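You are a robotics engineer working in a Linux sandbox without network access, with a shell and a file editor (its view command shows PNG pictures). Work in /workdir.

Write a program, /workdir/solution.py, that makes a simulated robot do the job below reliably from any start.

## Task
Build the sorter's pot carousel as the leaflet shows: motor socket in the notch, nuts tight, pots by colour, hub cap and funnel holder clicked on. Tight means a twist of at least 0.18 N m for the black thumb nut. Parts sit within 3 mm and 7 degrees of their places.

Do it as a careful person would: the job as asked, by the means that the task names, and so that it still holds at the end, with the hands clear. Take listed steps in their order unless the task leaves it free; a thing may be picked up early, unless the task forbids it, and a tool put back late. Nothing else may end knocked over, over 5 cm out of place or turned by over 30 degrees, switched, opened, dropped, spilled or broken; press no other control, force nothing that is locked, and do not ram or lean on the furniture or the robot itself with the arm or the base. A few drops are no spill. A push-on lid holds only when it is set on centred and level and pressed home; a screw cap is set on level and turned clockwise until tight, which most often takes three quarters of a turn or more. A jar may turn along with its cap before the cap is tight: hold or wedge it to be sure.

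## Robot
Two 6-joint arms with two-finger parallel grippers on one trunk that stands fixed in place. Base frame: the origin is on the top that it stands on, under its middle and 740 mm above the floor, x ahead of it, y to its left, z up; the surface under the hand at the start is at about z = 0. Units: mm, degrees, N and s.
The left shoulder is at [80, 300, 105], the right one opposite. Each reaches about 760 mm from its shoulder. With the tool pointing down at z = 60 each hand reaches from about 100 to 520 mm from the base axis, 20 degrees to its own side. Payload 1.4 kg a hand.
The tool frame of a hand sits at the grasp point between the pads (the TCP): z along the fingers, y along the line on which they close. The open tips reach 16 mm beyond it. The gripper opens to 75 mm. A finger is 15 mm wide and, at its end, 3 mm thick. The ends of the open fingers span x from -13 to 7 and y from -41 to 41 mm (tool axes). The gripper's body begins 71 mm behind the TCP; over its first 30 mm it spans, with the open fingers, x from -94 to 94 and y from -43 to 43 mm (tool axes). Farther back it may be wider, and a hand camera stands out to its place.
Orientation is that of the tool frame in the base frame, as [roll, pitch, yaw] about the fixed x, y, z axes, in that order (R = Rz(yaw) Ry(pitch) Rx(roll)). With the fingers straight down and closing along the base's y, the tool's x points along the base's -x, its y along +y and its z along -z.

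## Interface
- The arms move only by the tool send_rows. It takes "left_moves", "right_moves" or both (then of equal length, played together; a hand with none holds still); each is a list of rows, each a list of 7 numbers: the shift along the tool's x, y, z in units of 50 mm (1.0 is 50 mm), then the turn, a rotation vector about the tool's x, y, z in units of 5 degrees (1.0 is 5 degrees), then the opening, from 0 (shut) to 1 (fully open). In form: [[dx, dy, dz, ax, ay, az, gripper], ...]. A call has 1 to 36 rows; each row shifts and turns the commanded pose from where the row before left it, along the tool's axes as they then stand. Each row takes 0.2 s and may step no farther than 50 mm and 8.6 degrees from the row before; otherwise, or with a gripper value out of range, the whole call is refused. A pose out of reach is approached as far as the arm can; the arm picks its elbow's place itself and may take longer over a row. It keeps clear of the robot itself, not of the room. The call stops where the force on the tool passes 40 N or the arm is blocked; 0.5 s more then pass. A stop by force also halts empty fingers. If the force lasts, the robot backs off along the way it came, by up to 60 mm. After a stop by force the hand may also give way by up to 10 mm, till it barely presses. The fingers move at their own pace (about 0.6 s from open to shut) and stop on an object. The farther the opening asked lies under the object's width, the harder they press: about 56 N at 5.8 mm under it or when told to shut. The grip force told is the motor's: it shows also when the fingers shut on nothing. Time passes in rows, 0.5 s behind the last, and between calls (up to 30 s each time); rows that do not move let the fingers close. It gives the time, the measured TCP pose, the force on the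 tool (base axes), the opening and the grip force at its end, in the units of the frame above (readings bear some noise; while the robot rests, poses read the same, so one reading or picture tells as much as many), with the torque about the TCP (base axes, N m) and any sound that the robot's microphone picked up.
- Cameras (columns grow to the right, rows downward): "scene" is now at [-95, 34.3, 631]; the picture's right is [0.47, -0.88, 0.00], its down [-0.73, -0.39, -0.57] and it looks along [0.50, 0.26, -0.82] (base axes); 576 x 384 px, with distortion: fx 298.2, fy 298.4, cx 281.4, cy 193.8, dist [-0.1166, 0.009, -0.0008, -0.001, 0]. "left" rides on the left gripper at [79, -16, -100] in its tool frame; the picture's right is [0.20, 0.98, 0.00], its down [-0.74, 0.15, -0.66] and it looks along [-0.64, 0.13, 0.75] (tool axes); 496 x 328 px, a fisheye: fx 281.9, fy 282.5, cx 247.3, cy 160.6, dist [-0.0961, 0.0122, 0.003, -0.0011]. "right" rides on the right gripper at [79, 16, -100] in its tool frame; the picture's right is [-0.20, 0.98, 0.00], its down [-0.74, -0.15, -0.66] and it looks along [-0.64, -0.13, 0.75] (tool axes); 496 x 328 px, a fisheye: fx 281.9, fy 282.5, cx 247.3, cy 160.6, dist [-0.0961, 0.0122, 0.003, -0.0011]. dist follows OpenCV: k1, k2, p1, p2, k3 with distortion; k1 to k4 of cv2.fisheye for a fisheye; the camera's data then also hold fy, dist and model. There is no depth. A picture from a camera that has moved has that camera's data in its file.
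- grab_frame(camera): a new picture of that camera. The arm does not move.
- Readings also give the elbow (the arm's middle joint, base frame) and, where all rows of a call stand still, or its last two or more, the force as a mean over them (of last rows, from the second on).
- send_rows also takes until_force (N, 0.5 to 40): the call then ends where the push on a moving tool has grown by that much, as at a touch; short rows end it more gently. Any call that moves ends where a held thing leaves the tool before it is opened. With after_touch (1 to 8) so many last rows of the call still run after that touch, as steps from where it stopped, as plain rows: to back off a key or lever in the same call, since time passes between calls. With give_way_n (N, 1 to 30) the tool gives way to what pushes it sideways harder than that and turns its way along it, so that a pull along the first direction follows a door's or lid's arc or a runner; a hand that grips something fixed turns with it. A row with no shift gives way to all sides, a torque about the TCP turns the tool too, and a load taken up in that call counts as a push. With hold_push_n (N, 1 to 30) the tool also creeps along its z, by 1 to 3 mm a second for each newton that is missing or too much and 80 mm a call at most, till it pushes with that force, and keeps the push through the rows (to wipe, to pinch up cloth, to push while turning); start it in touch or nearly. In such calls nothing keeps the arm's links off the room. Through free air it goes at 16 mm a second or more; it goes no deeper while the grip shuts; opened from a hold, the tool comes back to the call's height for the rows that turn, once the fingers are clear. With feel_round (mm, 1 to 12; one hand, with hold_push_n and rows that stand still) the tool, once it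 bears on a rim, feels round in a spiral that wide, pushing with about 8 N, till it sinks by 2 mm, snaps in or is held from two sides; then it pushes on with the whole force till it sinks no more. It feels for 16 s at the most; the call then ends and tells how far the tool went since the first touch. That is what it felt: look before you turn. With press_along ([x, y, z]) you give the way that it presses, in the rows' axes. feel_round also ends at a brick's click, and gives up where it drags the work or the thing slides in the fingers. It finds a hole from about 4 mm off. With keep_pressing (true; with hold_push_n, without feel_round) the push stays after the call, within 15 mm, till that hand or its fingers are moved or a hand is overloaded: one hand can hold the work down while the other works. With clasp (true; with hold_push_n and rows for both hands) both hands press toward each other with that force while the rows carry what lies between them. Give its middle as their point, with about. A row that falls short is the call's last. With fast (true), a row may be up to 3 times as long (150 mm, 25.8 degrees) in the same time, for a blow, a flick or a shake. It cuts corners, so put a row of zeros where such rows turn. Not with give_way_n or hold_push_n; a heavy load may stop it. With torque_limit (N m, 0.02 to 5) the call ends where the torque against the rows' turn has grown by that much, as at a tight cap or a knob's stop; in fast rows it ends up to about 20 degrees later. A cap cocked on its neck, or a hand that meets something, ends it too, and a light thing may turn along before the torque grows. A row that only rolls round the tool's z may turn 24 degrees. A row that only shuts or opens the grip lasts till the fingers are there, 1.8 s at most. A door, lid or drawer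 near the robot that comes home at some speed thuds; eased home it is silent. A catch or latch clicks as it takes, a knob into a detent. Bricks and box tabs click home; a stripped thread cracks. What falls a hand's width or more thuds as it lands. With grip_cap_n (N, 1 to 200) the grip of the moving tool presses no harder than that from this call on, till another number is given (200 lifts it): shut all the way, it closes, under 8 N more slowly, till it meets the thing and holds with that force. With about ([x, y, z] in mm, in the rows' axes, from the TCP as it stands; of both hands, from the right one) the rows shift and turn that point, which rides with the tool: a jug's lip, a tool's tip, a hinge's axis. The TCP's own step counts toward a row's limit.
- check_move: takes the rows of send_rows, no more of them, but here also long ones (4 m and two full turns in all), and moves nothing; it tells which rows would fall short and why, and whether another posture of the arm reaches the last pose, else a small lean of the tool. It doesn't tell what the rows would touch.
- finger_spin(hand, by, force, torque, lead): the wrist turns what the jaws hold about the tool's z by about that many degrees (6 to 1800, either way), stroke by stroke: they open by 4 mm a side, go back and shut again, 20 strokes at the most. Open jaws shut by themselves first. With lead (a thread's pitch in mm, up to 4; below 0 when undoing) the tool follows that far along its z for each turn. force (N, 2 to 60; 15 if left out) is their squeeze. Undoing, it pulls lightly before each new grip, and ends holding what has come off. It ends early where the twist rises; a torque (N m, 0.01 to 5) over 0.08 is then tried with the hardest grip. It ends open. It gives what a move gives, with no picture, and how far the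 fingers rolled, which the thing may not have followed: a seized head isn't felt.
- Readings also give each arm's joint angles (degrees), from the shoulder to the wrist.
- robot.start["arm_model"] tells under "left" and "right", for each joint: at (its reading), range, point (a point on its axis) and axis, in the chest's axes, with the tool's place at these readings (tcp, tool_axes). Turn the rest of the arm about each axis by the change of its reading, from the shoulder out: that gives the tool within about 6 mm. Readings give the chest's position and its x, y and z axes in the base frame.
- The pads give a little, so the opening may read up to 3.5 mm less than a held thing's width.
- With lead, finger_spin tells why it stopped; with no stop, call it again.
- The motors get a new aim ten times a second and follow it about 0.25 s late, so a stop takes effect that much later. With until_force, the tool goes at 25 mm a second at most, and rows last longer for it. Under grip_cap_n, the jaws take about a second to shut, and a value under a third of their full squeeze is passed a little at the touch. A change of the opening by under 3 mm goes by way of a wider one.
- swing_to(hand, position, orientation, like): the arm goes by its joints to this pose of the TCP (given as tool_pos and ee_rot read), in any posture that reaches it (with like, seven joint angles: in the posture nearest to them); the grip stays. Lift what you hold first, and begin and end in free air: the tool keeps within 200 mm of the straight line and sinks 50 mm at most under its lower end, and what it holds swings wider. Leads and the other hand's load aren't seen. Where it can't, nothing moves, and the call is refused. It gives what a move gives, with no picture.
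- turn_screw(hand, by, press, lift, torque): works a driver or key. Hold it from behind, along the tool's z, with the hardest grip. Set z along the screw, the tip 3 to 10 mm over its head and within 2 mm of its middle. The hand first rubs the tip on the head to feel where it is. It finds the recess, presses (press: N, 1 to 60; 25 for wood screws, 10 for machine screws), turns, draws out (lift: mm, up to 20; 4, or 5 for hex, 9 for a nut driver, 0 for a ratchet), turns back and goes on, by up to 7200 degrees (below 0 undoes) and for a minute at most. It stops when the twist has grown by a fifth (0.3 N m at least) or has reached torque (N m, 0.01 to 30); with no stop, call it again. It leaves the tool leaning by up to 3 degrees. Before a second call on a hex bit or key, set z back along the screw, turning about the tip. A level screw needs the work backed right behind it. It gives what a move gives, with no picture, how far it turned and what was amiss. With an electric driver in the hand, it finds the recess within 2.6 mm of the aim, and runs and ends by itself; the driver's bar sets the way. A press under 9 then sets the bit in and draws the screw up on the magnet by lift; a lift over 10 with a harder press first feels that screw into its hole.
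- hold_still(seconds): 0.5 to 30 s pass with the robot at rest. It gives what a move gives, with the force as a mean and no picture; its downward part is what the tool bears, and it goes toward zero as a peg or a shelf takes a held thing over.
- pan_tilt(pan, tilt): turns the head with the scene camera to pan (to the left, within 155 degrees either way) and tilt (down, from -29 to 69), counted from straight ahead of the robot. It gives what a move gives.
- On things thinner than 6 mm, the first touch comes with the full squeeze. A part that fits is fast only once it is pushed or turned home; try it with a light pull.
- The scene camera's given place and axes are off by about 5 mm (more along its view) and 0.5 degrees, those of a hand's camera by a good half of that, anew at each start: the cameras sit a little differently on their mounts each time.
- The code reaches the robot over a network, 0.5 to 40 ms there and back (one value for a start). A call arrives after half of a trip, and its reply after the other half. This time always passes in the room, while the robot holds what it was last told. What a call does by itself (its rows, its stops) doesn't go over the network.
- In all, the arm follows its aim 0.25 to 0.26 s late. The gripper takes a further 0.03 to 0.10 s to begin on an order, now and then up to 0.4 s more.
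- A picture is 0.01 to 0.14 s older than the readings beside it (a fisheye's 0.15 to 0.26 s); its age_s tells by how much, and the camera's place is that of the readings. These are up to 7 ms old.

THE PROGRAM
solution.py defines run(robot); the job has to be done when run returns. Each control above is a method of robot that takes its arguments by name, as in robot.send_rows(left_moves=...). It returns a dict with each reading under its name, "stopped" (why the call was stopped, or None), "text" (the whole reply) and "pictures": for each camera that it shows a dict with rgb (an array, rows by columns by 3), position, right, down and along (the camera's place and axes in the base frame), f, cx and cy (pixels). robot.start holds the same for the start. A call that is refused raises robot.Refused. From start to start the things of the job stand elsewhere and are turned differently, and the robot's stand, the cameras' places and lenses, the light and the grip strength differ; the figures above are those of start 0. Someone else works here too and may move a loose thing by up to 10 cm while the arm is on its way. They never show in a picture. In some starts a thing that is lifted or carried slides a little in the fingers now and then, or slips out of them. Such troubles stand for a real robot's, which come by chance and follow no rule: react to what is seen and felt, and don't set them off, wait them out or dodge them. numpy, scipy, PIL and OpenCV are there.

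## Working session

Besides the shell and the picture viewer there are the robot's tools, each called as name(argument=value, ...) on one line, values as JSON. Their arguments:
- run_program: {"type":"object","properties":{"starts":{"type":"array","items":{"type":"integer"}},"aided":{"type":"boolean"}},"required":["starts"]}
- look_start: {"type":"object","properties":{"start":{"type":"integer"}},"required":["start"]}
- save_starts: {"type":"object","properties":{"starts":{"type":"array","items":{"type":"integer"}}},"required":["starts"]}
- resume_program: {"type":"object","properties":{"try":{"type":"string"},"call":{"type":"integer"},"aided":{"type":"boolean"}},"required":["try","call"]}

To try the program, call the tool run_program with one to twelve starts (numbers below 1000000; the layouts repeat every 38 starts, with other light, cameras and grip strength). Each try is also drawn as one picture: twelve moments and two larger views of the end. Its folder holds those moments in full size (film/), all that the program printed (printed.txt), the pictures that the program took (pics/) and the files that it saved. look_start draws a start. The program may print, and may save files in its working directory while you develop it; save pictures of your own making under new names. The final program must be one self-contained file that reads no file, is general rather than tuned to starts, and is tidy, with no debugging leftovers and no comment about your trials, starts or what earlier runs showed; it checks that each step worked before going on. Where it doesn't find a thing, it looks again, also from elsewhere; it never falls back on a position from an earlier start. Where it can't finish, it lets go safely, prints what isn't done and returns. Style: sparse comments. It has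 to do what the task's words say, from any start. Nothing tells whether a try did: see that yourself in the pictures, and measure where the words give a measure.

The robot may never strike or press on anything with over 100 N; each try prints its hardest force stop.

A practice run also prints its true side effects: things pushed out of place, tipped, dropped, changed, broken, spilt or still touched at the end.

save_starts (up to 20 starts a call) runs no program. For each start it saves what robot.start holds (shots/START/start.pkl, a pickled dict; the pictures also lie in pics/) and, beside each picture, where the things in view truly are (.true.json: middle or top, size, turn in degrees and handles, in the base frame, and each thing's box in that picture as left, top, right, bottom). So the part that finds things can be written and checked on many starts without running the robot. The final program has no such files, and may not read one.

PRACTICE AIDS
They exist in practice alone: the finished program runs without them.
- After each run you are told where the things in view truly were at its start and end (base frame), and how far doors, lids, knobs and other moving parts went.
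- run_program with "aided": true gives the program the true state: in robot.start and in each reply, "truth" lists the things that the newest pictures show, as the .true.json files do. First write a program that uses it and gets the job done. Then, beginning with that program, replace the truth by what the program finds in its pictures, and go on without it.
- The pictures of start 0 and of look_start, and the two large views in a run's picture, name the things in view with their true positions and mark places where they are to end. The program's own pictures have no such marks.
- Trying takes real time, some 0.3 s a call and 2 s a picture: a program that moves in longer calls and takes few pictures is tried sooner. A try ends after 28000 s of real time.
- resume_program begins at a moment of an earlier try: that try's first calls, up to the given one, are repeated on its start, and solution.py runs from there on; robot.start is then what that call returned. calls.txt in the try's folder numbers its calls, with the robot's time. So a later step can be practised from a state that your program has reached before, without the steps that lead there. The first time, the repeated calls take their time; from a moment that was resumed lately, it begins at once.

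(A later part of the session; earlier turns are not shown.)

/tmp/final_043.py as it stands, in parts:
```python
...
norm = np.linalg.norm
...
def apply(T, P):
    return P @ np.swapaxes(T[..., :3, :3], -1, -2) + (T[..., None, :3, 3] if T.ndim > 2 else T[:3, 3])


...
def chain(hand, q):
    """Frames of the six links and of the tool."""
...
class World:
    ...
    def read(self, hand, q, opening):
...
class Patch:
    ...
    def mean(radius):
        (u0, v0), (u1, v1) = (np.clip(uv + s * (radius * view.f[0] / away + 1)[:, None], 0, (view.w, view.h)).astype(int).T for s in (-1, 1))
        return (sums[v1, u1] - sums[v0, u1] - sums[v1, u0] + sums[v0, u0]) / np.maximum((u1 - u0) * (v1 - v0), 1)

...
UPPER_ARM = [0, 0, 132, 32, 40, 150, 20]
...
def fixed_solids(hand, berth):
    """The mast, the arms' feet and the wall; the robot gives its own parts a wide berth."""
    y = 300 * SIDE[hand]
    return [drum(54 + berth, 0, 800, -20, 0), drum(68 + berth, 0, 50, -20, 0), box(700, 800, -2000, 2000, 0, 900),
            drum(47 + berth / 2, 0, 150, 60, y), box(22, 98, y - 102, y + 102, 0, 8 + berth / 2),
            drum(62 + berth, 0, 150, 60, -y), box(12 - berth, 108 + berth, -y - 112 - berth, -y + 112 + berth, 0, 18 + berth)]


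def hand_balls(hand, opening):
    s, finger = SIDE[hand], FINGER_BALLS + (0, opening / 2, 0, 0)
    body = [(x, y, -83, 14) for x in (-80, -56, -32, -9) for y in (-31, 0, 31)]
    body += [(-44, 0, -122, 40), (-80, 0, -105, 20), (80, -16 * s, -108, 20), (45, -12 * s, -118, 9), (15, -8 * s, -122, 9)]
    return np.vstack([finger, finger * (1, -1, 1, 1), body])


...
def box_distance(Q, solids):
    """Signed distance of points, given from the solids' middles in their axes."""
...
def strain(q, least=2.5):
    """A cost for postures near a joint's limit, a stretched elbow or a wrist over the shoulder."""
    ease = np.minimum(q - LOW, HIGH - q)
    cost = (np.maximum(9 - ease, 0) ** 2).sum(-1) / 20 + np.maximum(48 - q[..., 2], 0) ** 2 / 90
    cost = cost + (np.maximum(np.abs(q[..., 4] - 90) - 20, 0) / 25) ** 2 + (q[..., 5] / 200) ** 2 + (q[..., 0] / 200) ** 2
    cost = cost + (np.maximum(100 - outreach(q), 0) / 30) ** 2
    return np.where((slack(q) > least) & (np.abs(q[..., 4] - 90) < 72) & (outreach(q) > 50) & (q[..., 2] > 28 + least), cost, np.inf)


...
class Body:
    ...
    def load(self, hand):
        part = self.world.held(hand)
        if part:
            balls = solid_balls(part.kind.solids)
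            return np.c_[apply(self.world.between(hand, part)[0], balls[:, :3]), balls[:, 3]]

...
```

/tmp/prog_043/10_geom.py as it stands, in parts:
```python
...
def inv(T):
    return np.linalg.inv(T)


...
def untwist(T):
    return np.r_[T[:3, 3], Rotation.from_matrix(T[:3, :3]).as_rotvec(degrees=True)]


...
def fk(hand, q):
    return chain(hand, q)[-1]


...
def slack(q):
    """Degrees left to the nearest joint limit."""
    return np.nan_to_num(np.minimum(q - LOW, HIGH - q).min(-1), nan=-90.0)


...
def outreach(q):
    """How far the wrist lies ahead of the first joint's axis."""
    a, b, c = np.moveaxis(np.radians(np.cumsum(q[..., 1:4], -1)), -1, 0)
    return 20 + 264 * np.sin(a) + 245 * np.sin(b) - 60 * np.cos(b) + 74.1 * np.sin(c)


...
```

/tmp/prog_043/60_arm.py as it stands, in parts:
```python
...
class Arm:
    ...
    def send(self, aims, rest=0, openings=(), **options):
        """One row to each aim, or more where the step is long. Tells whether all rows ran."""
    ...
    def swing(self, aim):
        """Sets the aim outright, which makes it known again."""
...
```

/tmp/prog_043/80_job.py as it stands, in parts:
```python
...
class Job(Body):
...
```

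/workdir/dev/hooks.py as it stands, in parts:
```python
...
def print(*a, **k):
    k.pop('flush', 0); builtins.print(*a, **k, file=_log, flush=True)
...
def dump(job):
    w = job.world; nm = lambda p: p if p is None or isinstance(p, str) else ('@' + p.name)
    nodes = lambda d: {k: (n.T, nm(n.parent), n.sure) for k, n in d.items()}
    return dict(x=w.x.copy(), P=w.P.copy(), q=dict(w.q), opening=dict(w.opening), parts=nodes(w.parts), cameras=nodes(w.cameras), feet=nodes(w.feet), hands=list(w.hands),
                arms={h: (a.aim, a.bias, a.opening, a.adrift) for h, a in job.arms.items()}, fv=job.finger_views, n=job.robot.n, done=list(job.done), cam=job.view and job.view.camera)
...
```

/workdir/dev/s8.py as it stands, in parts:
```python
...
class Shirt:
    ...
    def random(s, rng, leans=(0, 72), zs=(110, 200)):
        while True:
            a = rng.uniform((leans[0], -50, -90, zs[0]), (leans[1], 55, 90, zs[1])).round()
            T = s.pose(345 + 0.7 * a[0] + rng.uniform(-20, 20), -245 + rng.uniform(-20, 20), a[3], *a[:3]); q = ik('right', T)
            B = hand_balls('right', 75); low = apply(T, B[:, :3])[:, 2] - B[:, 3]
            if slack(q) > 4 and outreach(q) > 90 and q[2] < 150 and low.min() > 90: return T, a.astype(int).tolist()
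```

run_program(starts=[20])

```text
start 20: the program crashed; ended at 3 s after 4 calls; force stops 0; side effects: none; picture: runs/044_start20/film.png
truly, at the start (base frame, mm): carousel base middle [364.0, -84.0, 94.0], turned -6.0 degrees; stepper motor middle [282.0, -256.0, 53.0], turned -179.0 degrees; motor plate middle [342.0, -298.0, 15.0], turned -90.0 degrees; turntable middle [388.0, 275.0, 15.0], turned -90.0 degrees; red sorting pot middle [153.0, 201.0, 18.0], turned -101.0 degrees; yellow sorting pot middle [380.0, 112.0, 22.0], turned -146.0 degrees; green sorting pot middle [61.0, 158.0, 18.0], turned 69.0 degrees; blue sorting pot middle [300.0, 44.0, 18.0], turned 6.0 degrees; feed funnel middle [435.0, -360.0, 27.0], turned -63.0 degrees; black thumb nut middle [235.0, -321.0, 11.0], turned -6.0 degrees; black thumb nut middle [265.0, -466.0, 12.0], turned -26.0 degrees; hub cap middle [415.0, 26.0, 8.0], turned -5.0 degrees; funnel holder middle [527.0, -336.0, 10.0], turned 65.0 degrees; white motor tray middle [350.0, -333.0, 20.0], turned -90.0 degrees; grey pot tray middle [350.0, 233.0, 5.0], turned -90.0 degrees; green plug middle [260.0, 432.0, 7.0], turned 180.0 degrees
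truly, at the end (base frame, mm): carousel base middle [364.0, -84.0, 94.0], turned -6.0 degrees; stepper motor middle [282.0, -256.0, 53.0], turned -179.0 degrees; motor plate middle [342.0, -298.0, 15.0], turned -90.0 degrees; turntable middle [388.0, 275.0, 15.0], turned -90.0 degrees; red sorting pot middle [153.0, 201.0, 18.0], turned -101.0 degrees; yellow sorting pot middle [380.0, 112.0, 22.0], turned -146.0 degrees; green sorting pot middle [61.0, 158.0, 18.0], turned 69.0 degrees; blue sorting pot middle [300.0, 44.0, 18.0], turned 6.0 degrees; feed funnel middle [435.0, -360.0, 27.0], turned -63.0 degrees; black thumb nut middle [265.0, -466.0, 12.0], turned -26.0 degrees; hub cap middle [415.0, 26.0, 8.0], turned -5.0 degrees; funnel holder middle [527.0, -336.0, 10.0], turned 65.0 degrees; white motor tray middle [350.0, -333.0, 20.0], turned -90.0 degrees; grey pot tray middle [350.0, 233.0, 5.0], turned -90.0 degrees; green plug middle [260.0, 432.0, 7.0], turned 180.0 degrees; carousel leaflet middle [610.0, -50.0, 133.0], turned -90.0 degrees
Traceback (most recent call last):
  File "solution.py", line 2312, in run
    job.build()
    ~~~~~~~~~^^
  File "solution.py", line 2447, in _build
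    job.survey(); job.mark('surveyed')
    ~~~~~~~~~~^^
  File "solution.py", line 1783, in survey
    world, views = self.world, self.panorama()
                               ~~~~~~~~~~~~~^^
  File "solution.py", line 1592, in panorama
    views.append(self.picture('scene'))
                 ~~~~~~~~~~~~^^^^^^^^^
  File "solution.py", line 2419, in picture
    pickle.dump(dict(state={**dump(job), 'P': job.world.P.astype(np.float64)}, camera=camera, data=data, truth=job.robot.raw), open(f'v{job.robot.n}.pkl', 'wb'))
    ~~~~~~~~~~~^^^^^^^^^^^^^^^^^^^^^^^^^^^^^^^^^^^^^^^^^^^^^^^^^^^^^^^^^^^^^^^^^^^^^^^^^^^^^^^^^^^^^^^^^^^^^^^^^^^^^^^^^^^^^^^^^^^^^^^^^^^^^^^^^^^^^^^^^^^^^^^^^^
AttributeError: Can't get local object 'Robot.__getattr__.<locals>.call'
```

View /tmp/a.png

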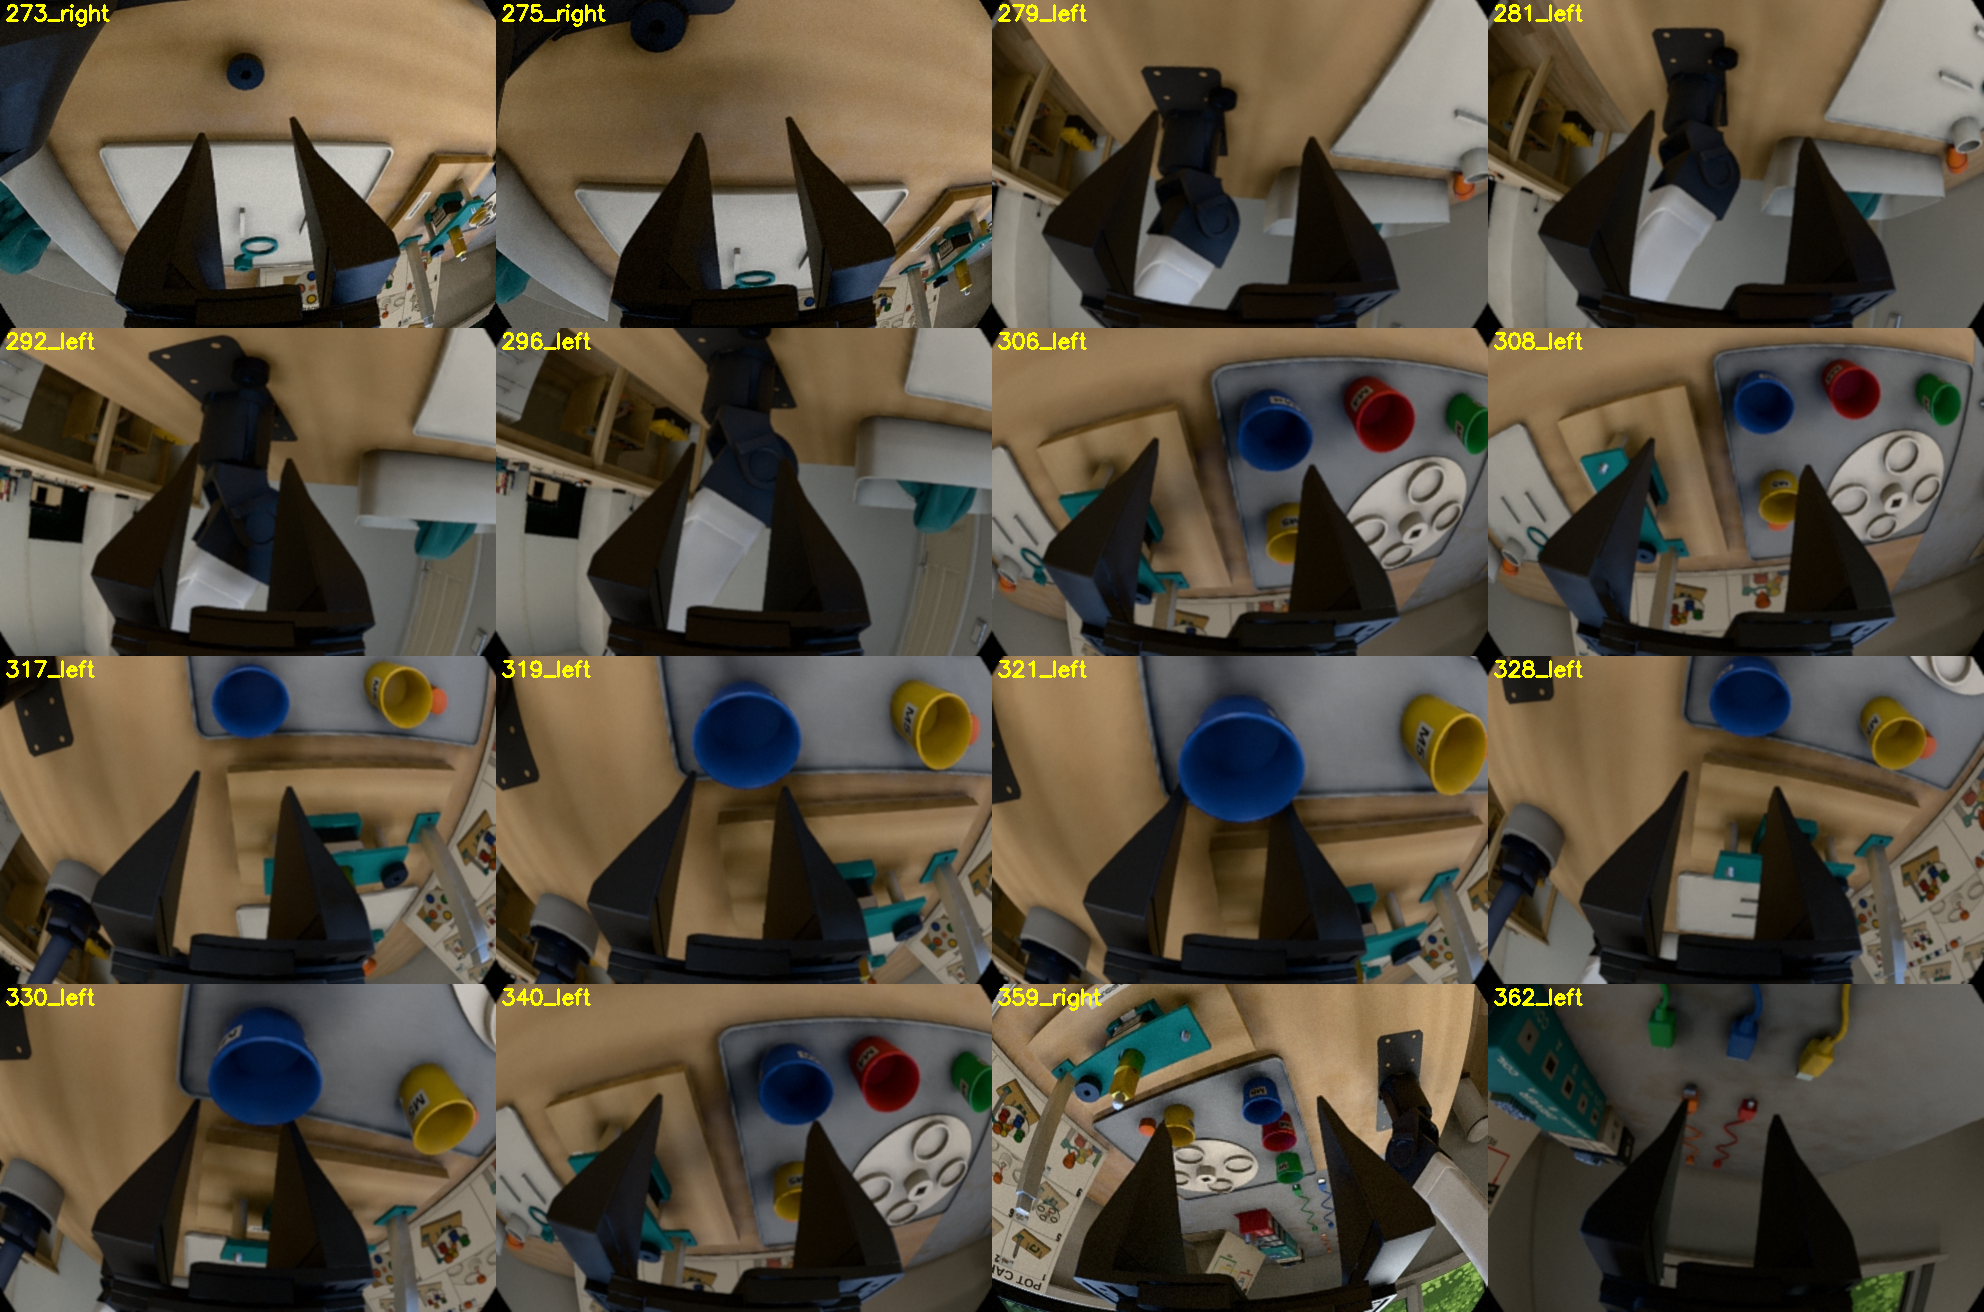

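```bash
cd /workdir; ./mk hooks g1 full; cat prog/30_view.py | sed -n 1,227p
```

```text
2476 solution.py


# ---------------------------------------------------------------- pictures

HUES = {'teal': (178, 22, 0.15, 0.4), 'orange': (20, 12, 0.45, 0.75), 'red': (357, 16, 0.35, 0.65), 'yellow': (47, 12, 0.45, 0.75),
        'green': (125, 30, 0.2, 0.5), 'blue': (222, 18, 0.4, 0.7), 'brass': (44, 14, 0.2, 0.85), 'red edge': (354, 26, 0.35, 0.65)}


def sample(image, uv):
    flat = uv.reshape(-1, 1, 2) if uv.ndim == 2 else uv.reshape(-1, uv.shape[-2], 2)
    if flat.size == 0:
        return np.zeros(uv.shape[:-1] + image.shape[2:])
    out = cv2.remap(image, flat.astype(np.float32), None, cv2.INTER_LINEAR, borderMode=cv2.BORDER_REPLICATE)
    return out.reshape(uv.shape[:-1] + image.shape[2:])


def cast(scene, rays):
    """Distance, paint, normal and number of the first shape that each ray meets; all in the camera's axes."""
    dist, normal = np.full(len(rays), 1e4), np.zeros((len(rays), 3))
    paint, which = np.zeros(len(rays), int), np.full(len(rays), -1)
    for k, (shape, T) in enumerate(scene):
        d, face = shape.cast(-T[:3, 3] @ T[:3, :3], rays @ T[:3, :3])
        hit = np.flatnonzero(d < dist)
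        dist[hit], paint[hit], which[hit] = d[hit], shape.paint[face[hit]], k
        normal[hit] = shape.normal[face[hit]] @ T[:3, :3].T
    return dist, paint, normal, which


class View:
    def __init__(self, camera, data, posture):
        self.camera, self.posture, self.rgb = camera, posture, np.ascontiguousarray(data['rgb'])
        self.h, self.w = self.rgb.shape[:2]
        self.f = np.array([data['f'], data.get('fy', data['f'])], float)
        self.c = np.array([data['cx'], data['cy']], float)
        self.dist, self.fisheye = np.array(data.get('dist', np.zeros(5)), float), data.get('model') == 'fisheye'
        u, _, vt = np.linalg.svd(np.array([data['right'], data['down'], data['along']], float).T)
        self.told = frame(u @ vt, data['position'])
        rgb = cv2.GaussianBlur(self.rgb.astype(np.float32), (0, 0), 0.6)
        self.img = rgb / max(np.percentile(rgb.max(2), 80), 20).astype(np.float32)
        y = self.img @ np.float32([0.3, 0.5, 0.2])
        self.tone = np.dstack([y, (self.img[..., 0] - y) * 0.9, (self.img[..., 2] - y) * 0.9])
        self.hsv = cv2.cvtColor(self.img + np.float32(0.02), cv2.COLOR_RGB2HSV)
        self.open = np.ones((self.h, self.w), np.float32)
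        if self.fisheye:
            self.open[norm(np.dstack(np.mgrid[:self.h, :self.w][::-1]) - self.c, axis=2) > 262] = 0
        self.keys = {}

    def pixels(self, P):
        """Pixels of points in the camera's axes."""
        x, y, z, k = P[..., 0], P[..., 1], P[..., 2], self.dist
        if self.fisheye:
            r = np.hypot(x, y) + 1e-9
            t = np.arctan2(r, z)
            s = np.minimum(t, 1.45) ** 2
            g = t * (1 + s * (k[0] + s * (k[1] + s * (k[2] + s * k[3])))) / r
            return np.stack([x * g, y * g], -1) * self.f + self.c
        x, y = x / np.maximum(z, 0.01), y / np.maximum(z, 0.01)
        s = np.minimum(x * x + y * y, 3.0)
        g = 1 + s * (k[0] + s * (k[1] + s * k[4]))
        return np.stack([x * g + 2 * k[2] * x * y + k[3] * (s + 2 * x * x),
                         y * g + 2 * k[3] * x * y + k[2] * (s + 2 * y * y)], -1) * self.f + self.c

    def rays(self, uv):
        target = (np.asarray(uv, float) - self.c) / self.f
        v = target.copy()
        for _ in range(8):
            r = norm(v, axis=-1, keepdims=True) + 1e-9
            d = np.concatenate([v / r * np.sin(r), np.cos(r)] if self.fisheye else [v, np.ones_like(r)], -1)
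            v = v + 1.15 * (target - (self.pixels(d) - self.c) / self.f)
        return unit(d)

    def shows(self, uv, rim=3):
        inside = np.all((uv > rim) & (uv < (self.w - 1 - rim, self.h - 1 - rim)), -1)
        return inside & (sample(self.open, np.clip(uv, -9, 999)) > 0.9)

    def key(self, paint):
        """How much each pixel looks like the paint, 0 to 1; None for a paint with no colour of its own."""
        if paint not in self.keys:
            h, s, v = np.moveaxis(self.hsv, 2, 0)
            key = None
            if paint in HUES:
                hue, width, pale, full = HUES[paint]
                if paint == 'teal':  # it looks greener in the shade
                    h = h + ramp(v, 0.4, 0.2) * np.clip(170 - h, 0, 22)
                key = ramp(np.abs(wrap(h - hue)), 1.3 * width, 0.7 * width) * ramp(s, pale, full)
            elif paint == 'black':
                r, g, b = np.moveaxis(self.img, 2, 0)
                light = np.maximum(r, g)
                around = np.clip(1.15 * cv2.morphologyEx(light, cv2.MORPH_CLOSE, np.ones((61, 61))), 0.3, 1)
                key = ramp(light / around, 0.66, 0.3) * ramp(r - b, 0.2, 0.1) * ramp(np.maximum(g - r, (b - r) / 2), 0.24, 0.15)
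                if self.fisheye:  # from close by, a glossy top may mirror the sky
                    key = np.maximum(key, ramp(np.abs(h - 213), 10, 6) * ramp(s, 0.3, 0.45))
            elif paint == 'dark':
                key = ramp(v, 0.85, 0.25)
            self.keys[paint] = None if key is None else key.astype(np.float32)
        return self.keys[paint]

    def outline(self, shape, T, others=(), most=300):
        """Points on the edges of a shape that should show here: place, direction, and the paints to either side."""
        eye = inv(T)[:3, 3]
        front = shape.facing(eye)[shape.sides]
        e = np.flatnonzero((front[:, 0] != front[:, 1]) | (shape.sharp & front[:, 0]))
        A, B = shape.ends[e, 0], shape.ends[e, 1]
        mid = (A + B) / 2 - eye
        run = np.r_[0, np.cumsum(norm(np.cross(B - A, mid), axis=1) / (mid * mid).sum(1) * self.f[0])]
        at = np.arange(0.7, run[-1], np.clip(run[-1] / most / 3, 1.5, 12))
        k = np.searchsorted(run, at) - 1
        P, along = A[k] + (B - A)[k] * ((at - run[k]) / np.diff(run)[k])[:, None], unit(B - A)[k]
        C = apply(T, P)
        ok = self.shows(self.pixels(C)) & (C[:, 2] > 10)
        P, C, along = P[ok], C[ok], along[ok]
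        ray = unit(C)
        across = unit(np.cross(ray, along @ T[:3, :3].T)) / self.f[0]
        hits = cast([(shape, T), *others], np.vstack([ray + across * s for s in (-0.03, 0.03, -1.2, 1.2)]))
        dist, paint, normal, which = (a.reshape(4, len(P), *a.shape[1:]) for a in hits)
        dist = dist - norm(C, axis=1)
        ok = (np.abs(dist[:2].min(0)) < 1.2) & (dist[2:].min(0) > -12) & ((paint[0] != paint[1]) | (paint[2] == paint[3]))
        for a, b in ((0, 1), (2, 3)):
            apart = (which[a] != which[b]) & (paint[a] == PAINTS.index('plain'))
            ok &= (paint[a] != paint[b]) | apart | ((normal[a] * normal[b]).sum(1) < 0.8)
        ok = np.flatnonzero(ok)
        ok = ok[::max(1, round(len(ok) / most))]
        return P[ok], along[ok], paint[2:].T[ok]

    def traces(self, T, P, along):
        """Pixels of edge points, the edges' normals, and the slopes along these with a twist of the shape."""
        C = apply(T, P)
        uv = self.pixels(C)
        D = np.stack([(self.pixels(C + 0.01 * T[:3, k]) - uv) / 0.01 for k in range(3)], 2)
        n = unit(np.einsum('nij,nj->ni', D, along))[:, ::-1] * (-1, 1)
        g = np.einsum('ni,nij->nj', n, D)
        return uv, n, np.c_[g, np.radians(np.cross(P, g))]

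    def contrasts(self, paints):
        """For each coloured paint on just one side of edge points: its key, those points, and that side."""
        for p in np.unique(paints):
            side = (paints[:, 0] == p).astype(float) - (paints[:, 1] == p)
            key = self.key('red edge' if PAINTS[p] == 'red' else PAINTS[p])
            if key is not None and side.any():
                yield key, side != 0, side[side != 0]

    def match(self, uv, n, paints, sigma):
        """Offsets along the normals to the likeliest edges, their strengths, and which of them have a colour."""
        reach = int(2.5 * sigma) + 2
        s = np.arange(-2 * reach - 6, 2 * reach + 7) / 2
        line, beside = uv[:, None] + s[:, None] * n[:, None], n[:, None, ::-1] * (-1, 1)
        tone = sum(sample(self.tone, line + beside * k) for k in (-1.0, 0.0, 1.0)) / 3
        power = norm(tone[:, 8:-4] - tone[:, 4:-8], axis=2)
        gate, keyed = np.zeros(power.shape), np.zeros(len(n), bool)
        for key, m, side in self.contrasts(paints):
            k = sample(key, line[m])
            change = (k[:, 1:-11] + k[:, 3:-9] - k[:, 9:-3] - k[:, 11:-1]) / 2 * side[:, None]
            gate[m], keyed = np.maximum(gate[m], ramp(change, 0.05, 0.4)), keyed | m
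        gate[~keyed] = 1
        peak = (power[:, 1:-1] >= power[:, :-2]) & (power[:, 1:-1] > power[:, 2:]) & self.shows(line[:, 7:-7], 1)
        value = (power / (power + 0.1) * gate * ramp(power, 0.015, 0.04))[:, 1:-1] * peak
        i, k = np.arange(len(n)), np.argmax(value * np.exp(-0.5 * (s[7:-7] / (sigma + 1)) ** 2), 1)
        a, b, c = power[i, k], power[i, k + 1], power[i, k + 2]
        return s[k + 7] + 0.25 * np.clip((c - a) / (2 * b - a - c + 1e-6), -1, 1), value[i, k], keyed

    def best_shifts(self, uv, n, paints, spread, count):
        """Shifts in the picture, within a covariance, that lay the edge points on the most contrast."""
        reach = min(3 * np.sqrt(np.diag(spread).max()) + 2, 90)
        step = max(1.0, reach / 18)
        grid = np.dstack(np.meshgrid(*[np.arange(-reach, reach + 0.1, step)] * 2))
        few = slice(None, None, max(1, len(uv) // 130))
        spots, n, paints = grid.reshape(-1, 1, 2) + uv[few], n[few], paints[few]
        gap = n * max(1.5, step)

        def change(image, m):
            image = cv2.GaussianBlur(image, (0, 0), 0.6 * step)
            return sample(image, spots[:, m] - gap[m]) - sample(image, spots[:, m] + gap[m])

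        power = norm(change(self.tone, slice(None)), axis=2)
        value = 0.3 * power / (power + 0.15)
        for key, m, side in self.contrasts(paints):
            value[:, m] += change(key, m) * side
        value = (value * self.shows(spots)).mean(1).reshape(grid.shape[:2])
        value = (value - np.median(value)) * np.exp(-0.06 * ((grid @ inv(spread + np.eye(2))) * grid).sum(2))
        peaks = value >= cv2.dilate(value, np.ones((5, 5)))
        return grid[peaks][np.argsort(-value[peaks])[:count]]

    def refine(self, shape, T, prior, others=(), only=None):
        """Fits a shape's pose to the edges, from a guess with a covariance; None if too little of it shows."""
        def edges(y):
            P, along, paints = self.outline(shape, T @ twist(y), others)
            m = slice(None) if only is None else only(P, paints)
            return P[m], along[m], paints[m]

        first = edges(np.zeros(6))
        if len(first[0]) < 12:
            return None
        uv, n, J = self.traces(T, *first[:2])
        sigma, starts, centre = np.sqrt(((J @ prior) * J).sum(1).mean()), [np.zeros(6)], first[0].mean(0)
        if sigma > 2.5:
            at = self.pixels(apply(T, centre))
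            D = np.array([self.pixels(apply(T @ twist(0.01 * e), centre)) - at for e in np.eye(6)]).T / 0.01
            gain = prior @ D.T @ inv(D @ prior @ D.T + 0.1 * np.eye(2))
            starts = [gain @ s for s in self.best_shifts(uv, n, first[2], D @ prior @ D.T, 2)]
            sigma = np.sqrt(((J @ (prior - gain @ D @ prior)) * J).sum(1).mean() + (sigma / 6) ** 2)
        fits = [Fit(self, T, y, prior, edges, np.clip(sigma, 1.2, 7)) for y in starts]
        return max(fits, key=lambda fit: fit.score - 0.004 * fit.surprise)


class Fit:
    """A pose T in the camera's axes, the information that the picture gives on it, and how well the edges agree."""

    def __init__(self, view, T, y, prior, edges, sigma):
        self.T, self.score, self.surprise, self.count = T, 0.0, 0.0, 0
        for k, s in enumerate(np.r_[np.geomspace(sigma, 1.0, 3 + int(sigma)), 0.8, 0.8]):
            if k % 3 == 0:
                P, along, paints = edges(y)
                if len(P) < 12:
                    return
            uv, n, J = view.traces(T @ twist(y), P, along)
            d, strength, keyed = view.match(uv, n, paints, s)
            w = strength * np.where(keyed, 1, 0.5) / (1 + (d / (0.7 * s)) ** 2) / (0.9 * s) ** 2
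            J = np.c_[J, (paints[:, 1] == 0).astype(float) - (paints[:, 0] == 0)]
            H, b = J.T @ (J * w[:, None]), J.T @ (d * w)
            swell = H[:6, 6] / (H[6, 6] + 0.3 ** -2)
            H, b = H[:6, :6] - np.outer(swell, H[6, :6]), b[:6] - swell * b[6]
            step = np.linalg.solve(np.eye(6) + prior @ H, prior @ b - y)
            y = y + step
        hit = ramp(np.abs(d), 1.8, 0.8) * ramp(strength, 0.08, 0.3)
        self.T, self.H, self.b, self.count = T @ twist(y), H, b - H @ step, len(P)
        self.score = np.average(hit, weights=np.where(keyed, 1, 0.3))
        self.surprise = y @ np.linalg.solve(prior + 1e-6 * np.eye(6), y)
```

run_program(starts=[20], aided=true)

```text
start 20: the program ran to its end; ended at 93 s after 35 calls; force stops 0; side effects: none; picture: runs/045_start20/film.png
truly, at the start (base frame, mm): carousel base middle [364.0, -84.0, 94.0], turned -6.0 degrees; stepper motor middle [282.0, -256.0, 53.0], turned -179.0 degrees; motor plate middle [342.0, -298.0, 15.0], turned -90.0 degrees; turntable middle [388.0, 275.0, 15.0], turned -90.0 degrees; red sorting pot middle [153.0, 201.0, 18.0], turned -101.0 degrees; yellow sorting pot middle [380.0, 112.0, 22.0], turned -146.0 degrees; green sorting pot middle [61.0, 158.0, 18.0], turned 69.0 degrees; blue sorting pot middle [300.0, 44.0, 18.0], turned 6.0 degrees; feed funnel middle [435.0, -360.0, 27.0], turned -63.0 degrees; black thumb nut middle [235.0, -321.0, 11.0], turned -6.0 degrees; black thumb nut middle [265.0, -466.0, 12.0], turned -26.0 degrees; hub cap middle [415.0, 26.0, 8.0], turned -5.0 degrees; funnel holder middle [527.0, -336.0, 10.0], turned 65.0 degrees; white motor tray middle [350.0, -333.0, 20.0], turned -90.0 degrees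; grey pot tray middle [350.0, 233.0, 5.0], turned -90.0 degrees; green plug middle [260.0, 432.0, 7.0], turned 180.0 degrees
truly, at the end (base frame, mm): carousel base middle [364.0, -84.0, 94.0], turned -6.0 degrees; stepper motor middle [282.0, -256.0, 53.0], turned -179.0 degrees; motor plate middle [342.0, -298.0, 15.0], turned -90.0 degrees; turntable middle [388.0, 275.0, 15.0], turned -90.0 degrees; red sorting pot middle [153.0, 201.0, 18.0], turned -101.0 degrees; yellow sorting pot middle [380.0, 112.0, 22.0], turned -146.0 degrees; green sorting pot middle [61.0, 158.0, 18.0], turned 69.0 degrees; blue sorting pot middle [300.0, 44.0, 18.0], turned 6.0 degrees; feed funnel middle [435.0, -360.0, 27.0], turned -63.0 degrees; black thumb nut middle [235.0, -321.0, 11.0], turned -6.0 degrees; black thumb nut middle [265.0, -466.0, 12.0], turned -26.0 degrees; hub cap middle [415.0, 26.0, 8.0], turned -5.0 degrees; funnel holder middle [527.0, -336.0, 10.0], turned 65.0 degrees; blue plug middle [207.0, 434.0, 7.0], turned -180.0 degrees; green plug middle [260.0, 432.0, 7.0], turned 180.0 degrees; white motor tray middle [350.0, -333.0, 20.0], turned -90.0 degrees
```

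```bash
cd /workdir; cut -c1-1200 runs/045_start20/log.txt | tail -40; cat prog/10_geom.py | sed -n 95,181p
```

```text
  find basket scene False
  find leaflet scene [587. -50. 137.] yaw 1 tilt 27
  find base scene [366. -83.  93.] yaw -6 tilt 0
  find plate scene [ 352. -302.    3.] yaw 90 tilt 0
  find white tray scene [ 353. -333.   20.] yaw 0 tilt 0
  find grey tray scene [351. 234.   4.] yaw 0 tilt 0
  find basket scene [ 348. -637.   40.] yaw -0 tilt 0
  find leaflet scene [590. -47. 133.] yaw -1 tilt 27
  find plate scene [ 345. -297.   15.] yaw 90 tilt 0
  find turntable scene [390. 278.  15.] yaw 0 tilt 0
  find base scene [367. -83.  93.] yaw -6 tilt 0
  find holder scene [ 532. -336.    9.] yaw 65 tilt 1
  find funnel scene [ 440. -359.   27.] yaw -2 tilt 4
  find blue pot scene [301.  45.  18.] yaw -1 tilt 0
  find green pot scene [ 62. 158.  18.] yaw 2 tilt 0
  find yellow pot scene [382. 113.  21.] yaw 4 tilt 3
  find red pot scene [154. 202.  18.] yaw 1 tilt 0
  find cap scene [415.  28.   8.] yaw 1 tilt 0
  find motor scene [ 286. -264.   52.] yaw 1 tilt 0
  find first nut scene [ 239. -322.   11.] yaw -3 tilt 0
  find second nut scene [ 269. -468.   11.] yaw -0 tilt 3
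CK 20 surveyed  t=32 cpu=46 real=80
leg left False [ 86. -30. 145.  55.  97.  42.] 0 [ -1.   1.  36.  65. 156.  -7.]
  look 22 l GREENP 0.80, redpot 0.86
   TEXT 23 send_rows left hand out of reach, approached as far as the arm can: row 2 (row 2: the arm would meet the robot's body; short by 8.0 mm and 0.0 degrees)
  settle miss [1.3 0.2 8.8] [-0.3  0.4 -2.2  2.3  0.1 -0.1]
TROUBLE the left arm was stopped [ 89. -34. 140.  63.  97.  46.] "ft_tool_pos: [51.3, 158.3, 71.1]\nleft_ee_rot: [-176.4, 12.7, 138.0]\nleft_wrist_force: [1.5, -1.0, 1.5]\nleft_ft_torque: [0.08, -0.02, -0.03]\nleft_opening: 61.0\nleft_finger_force: 0.1\nleft_joint angles: [88.8, -34.2, 0.0, 139.8, 63.0, 96.7, 45.7]\nleft_elbow: [57.1, 428.0, 322.9]\nleft hand out of reach, approached as far as the arm can: row 2 (row 2: the arm would meet the robot's body; short by 8.0 mm and 0.0 degrees)\nright_tool_pos: [220.5, -435.7, 305.5]\nright_ee_rot: [-179.3, 39.6, 140.0]\nright_wrist_force: [0.5, 0.3, -0.1]\nright_ft_torque: [-0.01, -0.02, -0.05]\nright_opening: 75.0\nright_finger_force: 0.0\nright_joint angles: [-39.5, -25.0, 0.0, 85.0, 80.3, 91.0, 0.4]\nright_elbow: [-11.1, -242.0, 343.8]\nleft joints allow a turn about the tool's z of: [40.0, 0.0]\nchest position: [-0.0, 0.3, 105.0]\nchest axes: [[1.0, 0.0, 0.0], [0.0, 1.0, 0.0], [0.0, 0.0, 1.0]]\nhead pan, tilt: [47.9, 52.1]"
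leg left False [ 93. -33. 146.  57.  78. -54.] 8 [  1.   0.  36. 170.  46. -18.]
  look 26 l GREENP 0.59
  find green pot left [ 62. 158.  18.] yaw 1 tilt 0
   TEXT 27 send_rows left hand out of reach, approached as far as the arm can: row 2 (row 2: the arm would meet the robot's body; short by 19.0 mm and 0.0 degrees)
  settle miss [-0.2  0.  17.6] [-0.  -0.1 -4.   4.1 -0.1 -0. ]
TROUBLE the left arm was stopped [ 90. -34. 138.  67.  77. -57.] "left_tool_pos: [60.7, 160.3, 79.1]\nleft_ee_rot: [179.1, 15.4, 32.1]\nleft_wrist_force: [-0.8, 1.2, 0.6]\nleft_ft_torque: [0.05, 0.04, 0.04]\nleft_opening: 61.0\nleft_finger_force: 0.1\nleft_joint angles: [89.7, -33.9, 0.0, 137.6, 67.2, 77.5, -57.1]\nleft_elbow: [59.0, 427.1, 323.8]\nleft hand out of reach, approached as far as the arm can: row 2 (row 2: the arm would meet the robot's body; short by 19.0 mm and 0.0 degrees)\nright_tool_pos: [219.6, -435.2, 305.7]\nright_ee_rot: [-179.3, 39.8, 140.2]\nright_wrist_force: [0.7, 0.6, 2.9]\nright_ft_torque: [-0.01, -0.02, -0.04]\nright_opening: 75.0\nright_finger_force: 0.0\nright_joint angles: [-39.6, -25.2, 0.0, 85.2, 80.3, 90.9, 0.2]\nright_elbow: [-11.1, -240.9, 344.0]\nleft joints allow a turn about the tool's z of: [0.0, -30.0]\nchest position: [-0.0, 0.3, 105.0]\nchest axes: [[1.0, 0.0, 0.0], [0.0, 1.0, 0.0], [0.0, 0.0, 1.0]]\nhead pan, tilt: [47.9, 52.1]"
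leg left False [ 86. -32. 146.  59.  99.  73.] 16 [ -1.   0.  36.  22. 167.  -2.]
  look 30 l GREENP 0.77, redpot 0.92
   TEXT 31 send_rows left hand out of reach, approached as far as the arm can: row 2 (row 2: the arm would meet the robot's body; short by 18.0 mm and 0.0 degrees)
  settle miss [ 0.9 -0.6 18.3] [-0.2 -0.1 -4.1  4.1  0.1 -0.2]
TROUBLE the left arm was stopped [ 88. -33. 137.  69.  99.  75.] "eft_tool_pos: [51.2, 154.1, 80.5]\nleft_ee_rot: [-175.8, 10.8, 167.9]\nleft_wrist_force: [-1.1, 0.2, 1.2]\nleft_ft_torque: [0.07, -0.05, 0.02]\nleft_opening: 61.0\nleft_finger_force: 0.1\nleft_joint angles: [87.7, -33.2, 0.0, 137.1, 69.3, 99.4, 74.7]\nleft_elbow: [55.1, 425.0, 326.1]\nleft hand out of reach, approached as far as the arm can: row 2 (row 2: the arm would meet the robot's body; short by 18.0 mm and 0.0 degrees)\nright_tool_pos: [219.4, -435.2, 305.4]\nright_ee_rot: [-179.3, 39.7, 140.2]\nright_wrist_force: [1.1, 0.2, 1.4]\nright_ft_torque: [0.02, 0.01, -0.03]\nright_opening: 75.0\nright_finger_force: 0.0\nright_joint angles: [-39.6, -25.2, 0.0, 85.2, 80.3, 90.9, 0.2]\nright_elbow: [-11.1, -240.9, 344.0]\nleft joints allow a turn about the tool's z of: [80.0, -40.0]\nchest position: [-0.0, 0.3, 105.0]\nchest axes: [[1.0, 0.0, 0.0], [0.0, 1.0, 0.0], [0.0, 0.0, 1.0]]\nhead pan, tilt: [47.9, 52.1]"
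Not done: motor, plate, first nut, second nut, turntable, cap, blue pot, green pot, yellow pot, red pot, holder, funnel.
FINAL moto [-39,-176,-17] t0 y-173; plat [25,-215,-50] t0 y-84; turn [11,360,-84] t0 y6; red  [-274,261,-92] t0; yell [20,138,-88] t0; gree [-243,209,-92] t0; blue [-52,180,-92] t0; funn [65,-267,-142] t0; seco [-29,-249,-64] t0; seco [16,-390,-62] t8; cap [64,115,-110] t0; hold [136,-234,-172] t0 y71
AXES = [2, 1, 1, 1, 0, 2]


def chain(hand, q):
    """Frames of the six links and of the tool."""
    s = SIDE[hand]
    angles = (q - (0, 0, 0, 0, 90, 0)) * (-s, 1, 1, 1, -s, -s)
    frames = [shift(0, 300 * s, 0)]
    for j in range(6):
        frames.append(frames[-1] @ LINKS[j] @ spin(AXES[j], angles[..., j]))
    return frames[1:] + [frames[-1] @ TCP]


def fk(hand, q):
    return chain(hand, q)[-1]


def joint_axes(hand, q):
    """Points on the joints' axes, and their directions."""
    s, frames = SIDE[hand], chain(hand, q)[:6]
    directions = np.array([T[:3, k] for T, k in zip(frames, AXES)]) * np.c_[[-s, 1, 1, 1, -s, -s]]
    return np.array([T[:3, 3] for T in frames]), directions


def jacobian(hand, q, point):
    """Shift of a point that rides with the tool, and the tool's turn, for a degree of each joint."""
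    at, direction = joint_axes(hand, q)
    return np.c_[np.radians(np.cross(direction, point - at)), direction].T


def ik(hand, T):
    """Joint angles for tool poses; NaN where the arm is too short."""
    s = SIDE[hand]
    w = (T @ inv(TCP))[..., :3, 3] - (60, 300 * s, 105.1)
    azimuth = np.degrees(np.arctan2(w[..., 1], w[..., 0]))
    M = rz(-azimuth) @ T
    pitch = np.arctan2(M[..., 0, 2], M[..., 2, 2])
    u, v = np.hypot(w[..., 0], w[..., 1]) - 20 - 74.1 * np.sin(pitch), w[..., 2] - 74.1 * np.cos(pitch)
    fore = np.hypot(60, 245)
    c = (u * u + v * v - 264 ** 2 - fore ** 2) / (2 * 264 * fore)
    bend = np.arccos(np.where(np.abs(c) < 0.985, c, np.nan))
    q2 = np.degrees(np.arctan2(u, v) - np.arctan2(fore * np.sin(bend), 264 + fore * c))
    q3 = np.degrees(bend + np.arctan2(60, 245))
    return np.stack([-s * azimuth, q2, q3, wrap(np.degrees(pitch) - q2 - q3),
                     90 + s * np.degrees(np.arcsin(np.clip(M[..., 1, 2], -1, 1))),
                     -s * np.degrees(np.arctan2(M[..., 1, 0], M[..., 1, 1]))], -1)


def slack(q):
    """Degrees left to the nearest joint limit."""
    return np.nan_to_num(np.minimum(q - LOW, HIGH - q).min(-1), nan=-90.0)


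def within_range(hand, q, margin=1.5):
    """Joint angles off their limits that keep the TCP's place, and its turn as far as they can."""
    goal, weight = fk(hand, q), np.repeat([1, 0.1], 3)
    for _ in range(4 * int(slack(q) < margin)):
        q = np.clip(q, LOW + margin, HIGH - margin)
        now, free = fk(hand, q), np.minimum(q - LOW, HIGH - q) > margin + 0.01
        error = np.kron(np.eye(2), now[:3, :3]) @ untwist(inv(now) @ goal)
        q = q + np.linalg.lstsq(jacobian(hand, q, now[:3, 3]) * free * weight[:, None], error * weight, rcond=1e-3)[0]
    return np.clip(q, LOW + margin, HIGH - margin)


def outreach(q):
    """How far the wrist lies ahead of the first joint's axis."""
    a, b, c = np.moveaxis(np.radians(np.cumsum(q[..., 1:4], -1)), -1, 0)
    return 20 + 264 * np.sin(a) + 245 * np.sin(b) - 60 * np.cos(b) + 74.1 * np.sin(c)


def gravity(hand, q, load):
    """The weight's torque on each joint in N m, with a load in kg at the TCP."""
    frames, (at, direction) = chain(hand, q), joint_axes(hand, q)
    masses = [(1, 1.47, (0, 0, 132)), (2, 0.98, (-54, 0, 121)), (3, 0.47, (0, 0, 55)), (4, 0.4, (0, 0, 0)),
              (5, 0.73, (12, 0, 70)), (6, load, (0, 0, 0))]
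    torque = np.zeros(6)
    for link, mass, centre in masses:
        lever = apply(frames[link], np.array(centre)) - at
        torque[:link + 1] += (direction * np.cross(lever, (0, 0, -9.81e-3 * mass))).sum(1)[:link + 1]
    return torque


def camera_mount(hand):
    s = SIDE[hand]
    along = unit(np.array([-0.6438, 0.1297 * s, 0.7541]))
    down = unit(np.cross(along, (0.1996 * s, 0.9799, 0.0019 * s)))
    return frame(np.c_[np.cross(down, along), down, along], (78.7, -15.6 * s, -100.1))
```

```bash
cd /workdir; sed -n 80,95p prog/10_geom.py; cat > dev/g2.py <<'E'
def run(robot):
    job = Job(robot); arm = job.arms['left']; rng = np.random.default_rng(1); out = []
    q0 = np.array([0, -25, 110, 80, 90, 0.0]); arm.swing(q0); arm.send([q0], rest=2)
    while len(out) < 330:
        q = rng.uniform((-20, -55, 115, 0, 45, -120), (50, 15, 170, 90, 135, 120))
        T = fk('left', q)
        if slack(q) < 2 or not 5 < T[2, 3] < 120 or T[2, 2] > -0.5 or not 60 < np.hypot(T[0, 3] - 60, T[1, 3] - 300) < 210 or outreach(q) < 50: continue
        poses = fk('left', np.linspace(q0, q, 7))
        rows = [[*(untwist(D) / (50, 50, 50, 5, 5, 5)).tolist(), 0.8] for D in inv(poses[:-1]) @ poses[1:]]
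        text = robot.check_move(left_moves=rows)['text']
        out.append((q, text))
    pickle.dump(out, open('probe.pkl', 'wb'))
E
./mk hooks g2
```

```text
    A = np.kron(np.eye(2), T[:3, :3])
    A[:3, 3:] = np.radians(np.cross(T[:3, 3], T[:3, :3].T).T)
    return A


def heading(T):
    return np.degrees(np.arctan2(T[..., 1, 0] - T[..., 0, 1], T[..., 0, 0] + T[..., 1, 1]))


def tilt(T):
    return np.degrees(np.arccos(np.clip(T[..., 2, 2], -1, 1)))


LINKS = [shift(60, 0, 64.1), shift(20, 0, 41), shift(0, 0, 264), shift(-60, 0, 245), shift(0, 0, 74.1), shift()]
TCP = shift(44, 0, 166.3)
AXES = [2, 1, 1, 1, 0, 2]
2455 solution.py
```

run_program(starts=[20], aided=true)

```text
start 20: the program ran to its end; ended at 4 s after 332 calls; force stops 0; side effects: none; picture: runs/046_start20/film.png
truly, at the start (base frame, mm): carousel base middle [364.0, -84.0, 94.0], turned -6.0 degrees; stepper motor middle [282.0, -256.0, 53.0], turned -179.0 degrees; motor plate middle [342.0, -298.0, 15.0], turned -90.0 degrees; turntable middle [388.0, 275.0, 15.0], turned -90.0 degrees; red sorting pot middle [153.0, 201.0, 18.0], turned -101.0 degrees; yellow sorting pot middle [380.0, 112.0, 22.0], turned -146.0 degrees; green sorting pot middle [61.0, 158.0, 18.0], turned 69.0 degrees; blue sorting pot middle [300.0, 44.0, 18.0], turned 6.0 degrees; feed funnel middle [435.0, -360.0, 27.0], turned -63.0 degrees; black thumb nut middle [235.0, -321.0, 11.0], turned -6.0 degrees; black thumb nut middle [265.0, -466.0, 12.0], turned -26.0 degrees; hub cap middle [415.0, 26.0, 8.0], turned -5.0 degrees; funnel holder middle [527.0, -336.0, 10.0], turned 65.0 degrees; white motor tray middle [350.0, -333.0, 20.0], turned -90.0 degrees; grey pot tray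 middle [350.0, 233.0, 5.0], turned -90.0 degrees; green plug middle [260.0, 432.0, 7.0], turned 180.0 degrees
truly, at the end (base frame, mm): carousel base middle [364.0, -84.0, 94.0], turned -6.0 degrees; stepper motor middle [282.0, -256.0, 53.0], turned -179.0 degrees; motor plate middle [342.0, -298.0, 15.0], turned -90.0 degrees; turntable middle [388.0, 275.0, 15.0], turned -90.0 degrees; red sorting pot middle [153.0, 201.0, 18.0], turned -101.0 degrees; yellow sorting pot middle [380.0, 112.0, 22.0], turned -146.0 degrees; green sorting pot middle [61.0, 158.0, 18.0], turned 69.0 degrees; blue sorting pot middle [300.0, 44.0, 18.0], turned 6.0 degrees; feed funnel middle [435.0, -360.0, 27.0], turned -63.0 degrees; black thumb nut middle [235.0, -321.0, 11.0], turned -6.0 degrees; black thumb nut middle [265.0, -466.0, 12.0], turned -26.0 degrees; hub cap middle [415.0, 26.0, 8.0], turned -5.0 degrees; funnel holder middle [527.0, -336.0, 10.0], turned 65.0 degrees; white motor tray middle [350.0, -333.0, 20.0], turned -90.0 degrees; blue plug middle [207.0, 434.0, 7.0], turned -180.0 degrees; green plug middle [260.0, 432.0, 7.0], turned 180.0 degrees
```

```bash
cd /workdir; export OMP_NUM_THREADS=1 OPENBLAS_NUM_THREADS=1; cat > /tmp/an.py <<'E'
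import pickle,re,collections,numpy as np
exec(open('/tmp/final_043.py').read())
out=pickle.load(open('/workdir/runs/046_start20/probe.pkl','rb'))
print(collections.Counter(re.sub(r'[\d.]+','#',t)[:230] for q,t in out).most_common(8))
Q=np.array([q for q,t in out]); bad=np.array(['would meet' in t for q,t in out])
print(bad.mean())
fr=chain('left',Q); balls=hand_balls('left',60); P=apply(fr[6],balls[:,:3])
own=(box_distance(apply(inv(fr[1]), P) - UPPER_ARM[:3], np.array(UPPER_ARM)) - 8-balls[:,3]).min(1)
sol=np.array(fixed_solids('left',0),float)
feat={'own':own,'outreach':outreach(Q),'-q3':-Q[:,2]}
for k in (3,4): feat[f'sol{k}']=(box_distance(P-sol[k,:3],sol[k])-balls[:,3]).min(1)
sh=fr[1][:,:3,3]
feat['shoulder']=(norm(P-sh[:,None],axis=2)-balls[:,3]).min(1)
feat['wrist-shoulder']=norm(fr[4][:,:3,3]-sh,axis=1)
for k,v in feat.items():
    th=np.sort(v); err=[((v<t)!=bad).sum() for t in th]
    print(k,min(err),th[np.argmin(err)].round(1),'max bad',v[bad].max().round(1),'min good',v[~bad].min().round(1))
pickle.dump((Q,bad),open('/tmp/qb.pkl','wb'))
E
python3 /tmp/an.py
```

```text
[('every row is in reach', 140), ("left hand would fall short: row #, #, # (row #: the arm would meet the robot's body; short by # mm and # degrees; no clear posture reaches the last pose from here)", 49), ("left hand would fall short: row #, #, #, # (row #: the arm would meet the robot's body; short by # mm and # degrees; no clear posture reaches the last pose from here)", 37), ("left hand would fall short: row #, # (row #: the arm would meet the robot's body; short by # mm and # degrees; no clear posture reaches the last pose from here)", 25), ("left hand would fall short: row # (row #: the arm would meet the robot's body; short by # mm and # degrees; no clear posture reaches the last pose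 from here; it does with the tool turned by [-#, #, #] degrees about the base axes)", 11), ("left hand would fall short: row # (row #: the arm would meet the robot's body; short by # mm and # degrees; no clear posture reaches the last pose from here; it does with the tool turned by [#, #, -#] degrees about the base axes)", 7), ("left hand would fall short: row # (row #: the arm would meet the robot's body; short by # mm and # degrees; no clear posture reaches the last pose from here; it does with the tool turned by [-#, #, -#] degrees about the base axes)", 7), ("left hand would fall short: row # (row #: the arm would meet the robot's body; short by # mm and # degrees; no clear posture reaches the last pose from here)", 7)]
0.5757575757575758
own 27 3.8 max bad 43.7 min good -10.8
outreach 69 166.9 max bad 214.4 min good 88.2
-q3 58 -142.2 max bad -130.3 min good -165.8
sol3 22 19.9 max bad 46.3 min good -9.1
sol4 49 65.3 max bad 119.2 min good -5.9
shoulder 14 53.8 max bad 90.0 min good 48.6
wrist-shoulder 48 160.1 max bad 206.1 min good 92.8
```

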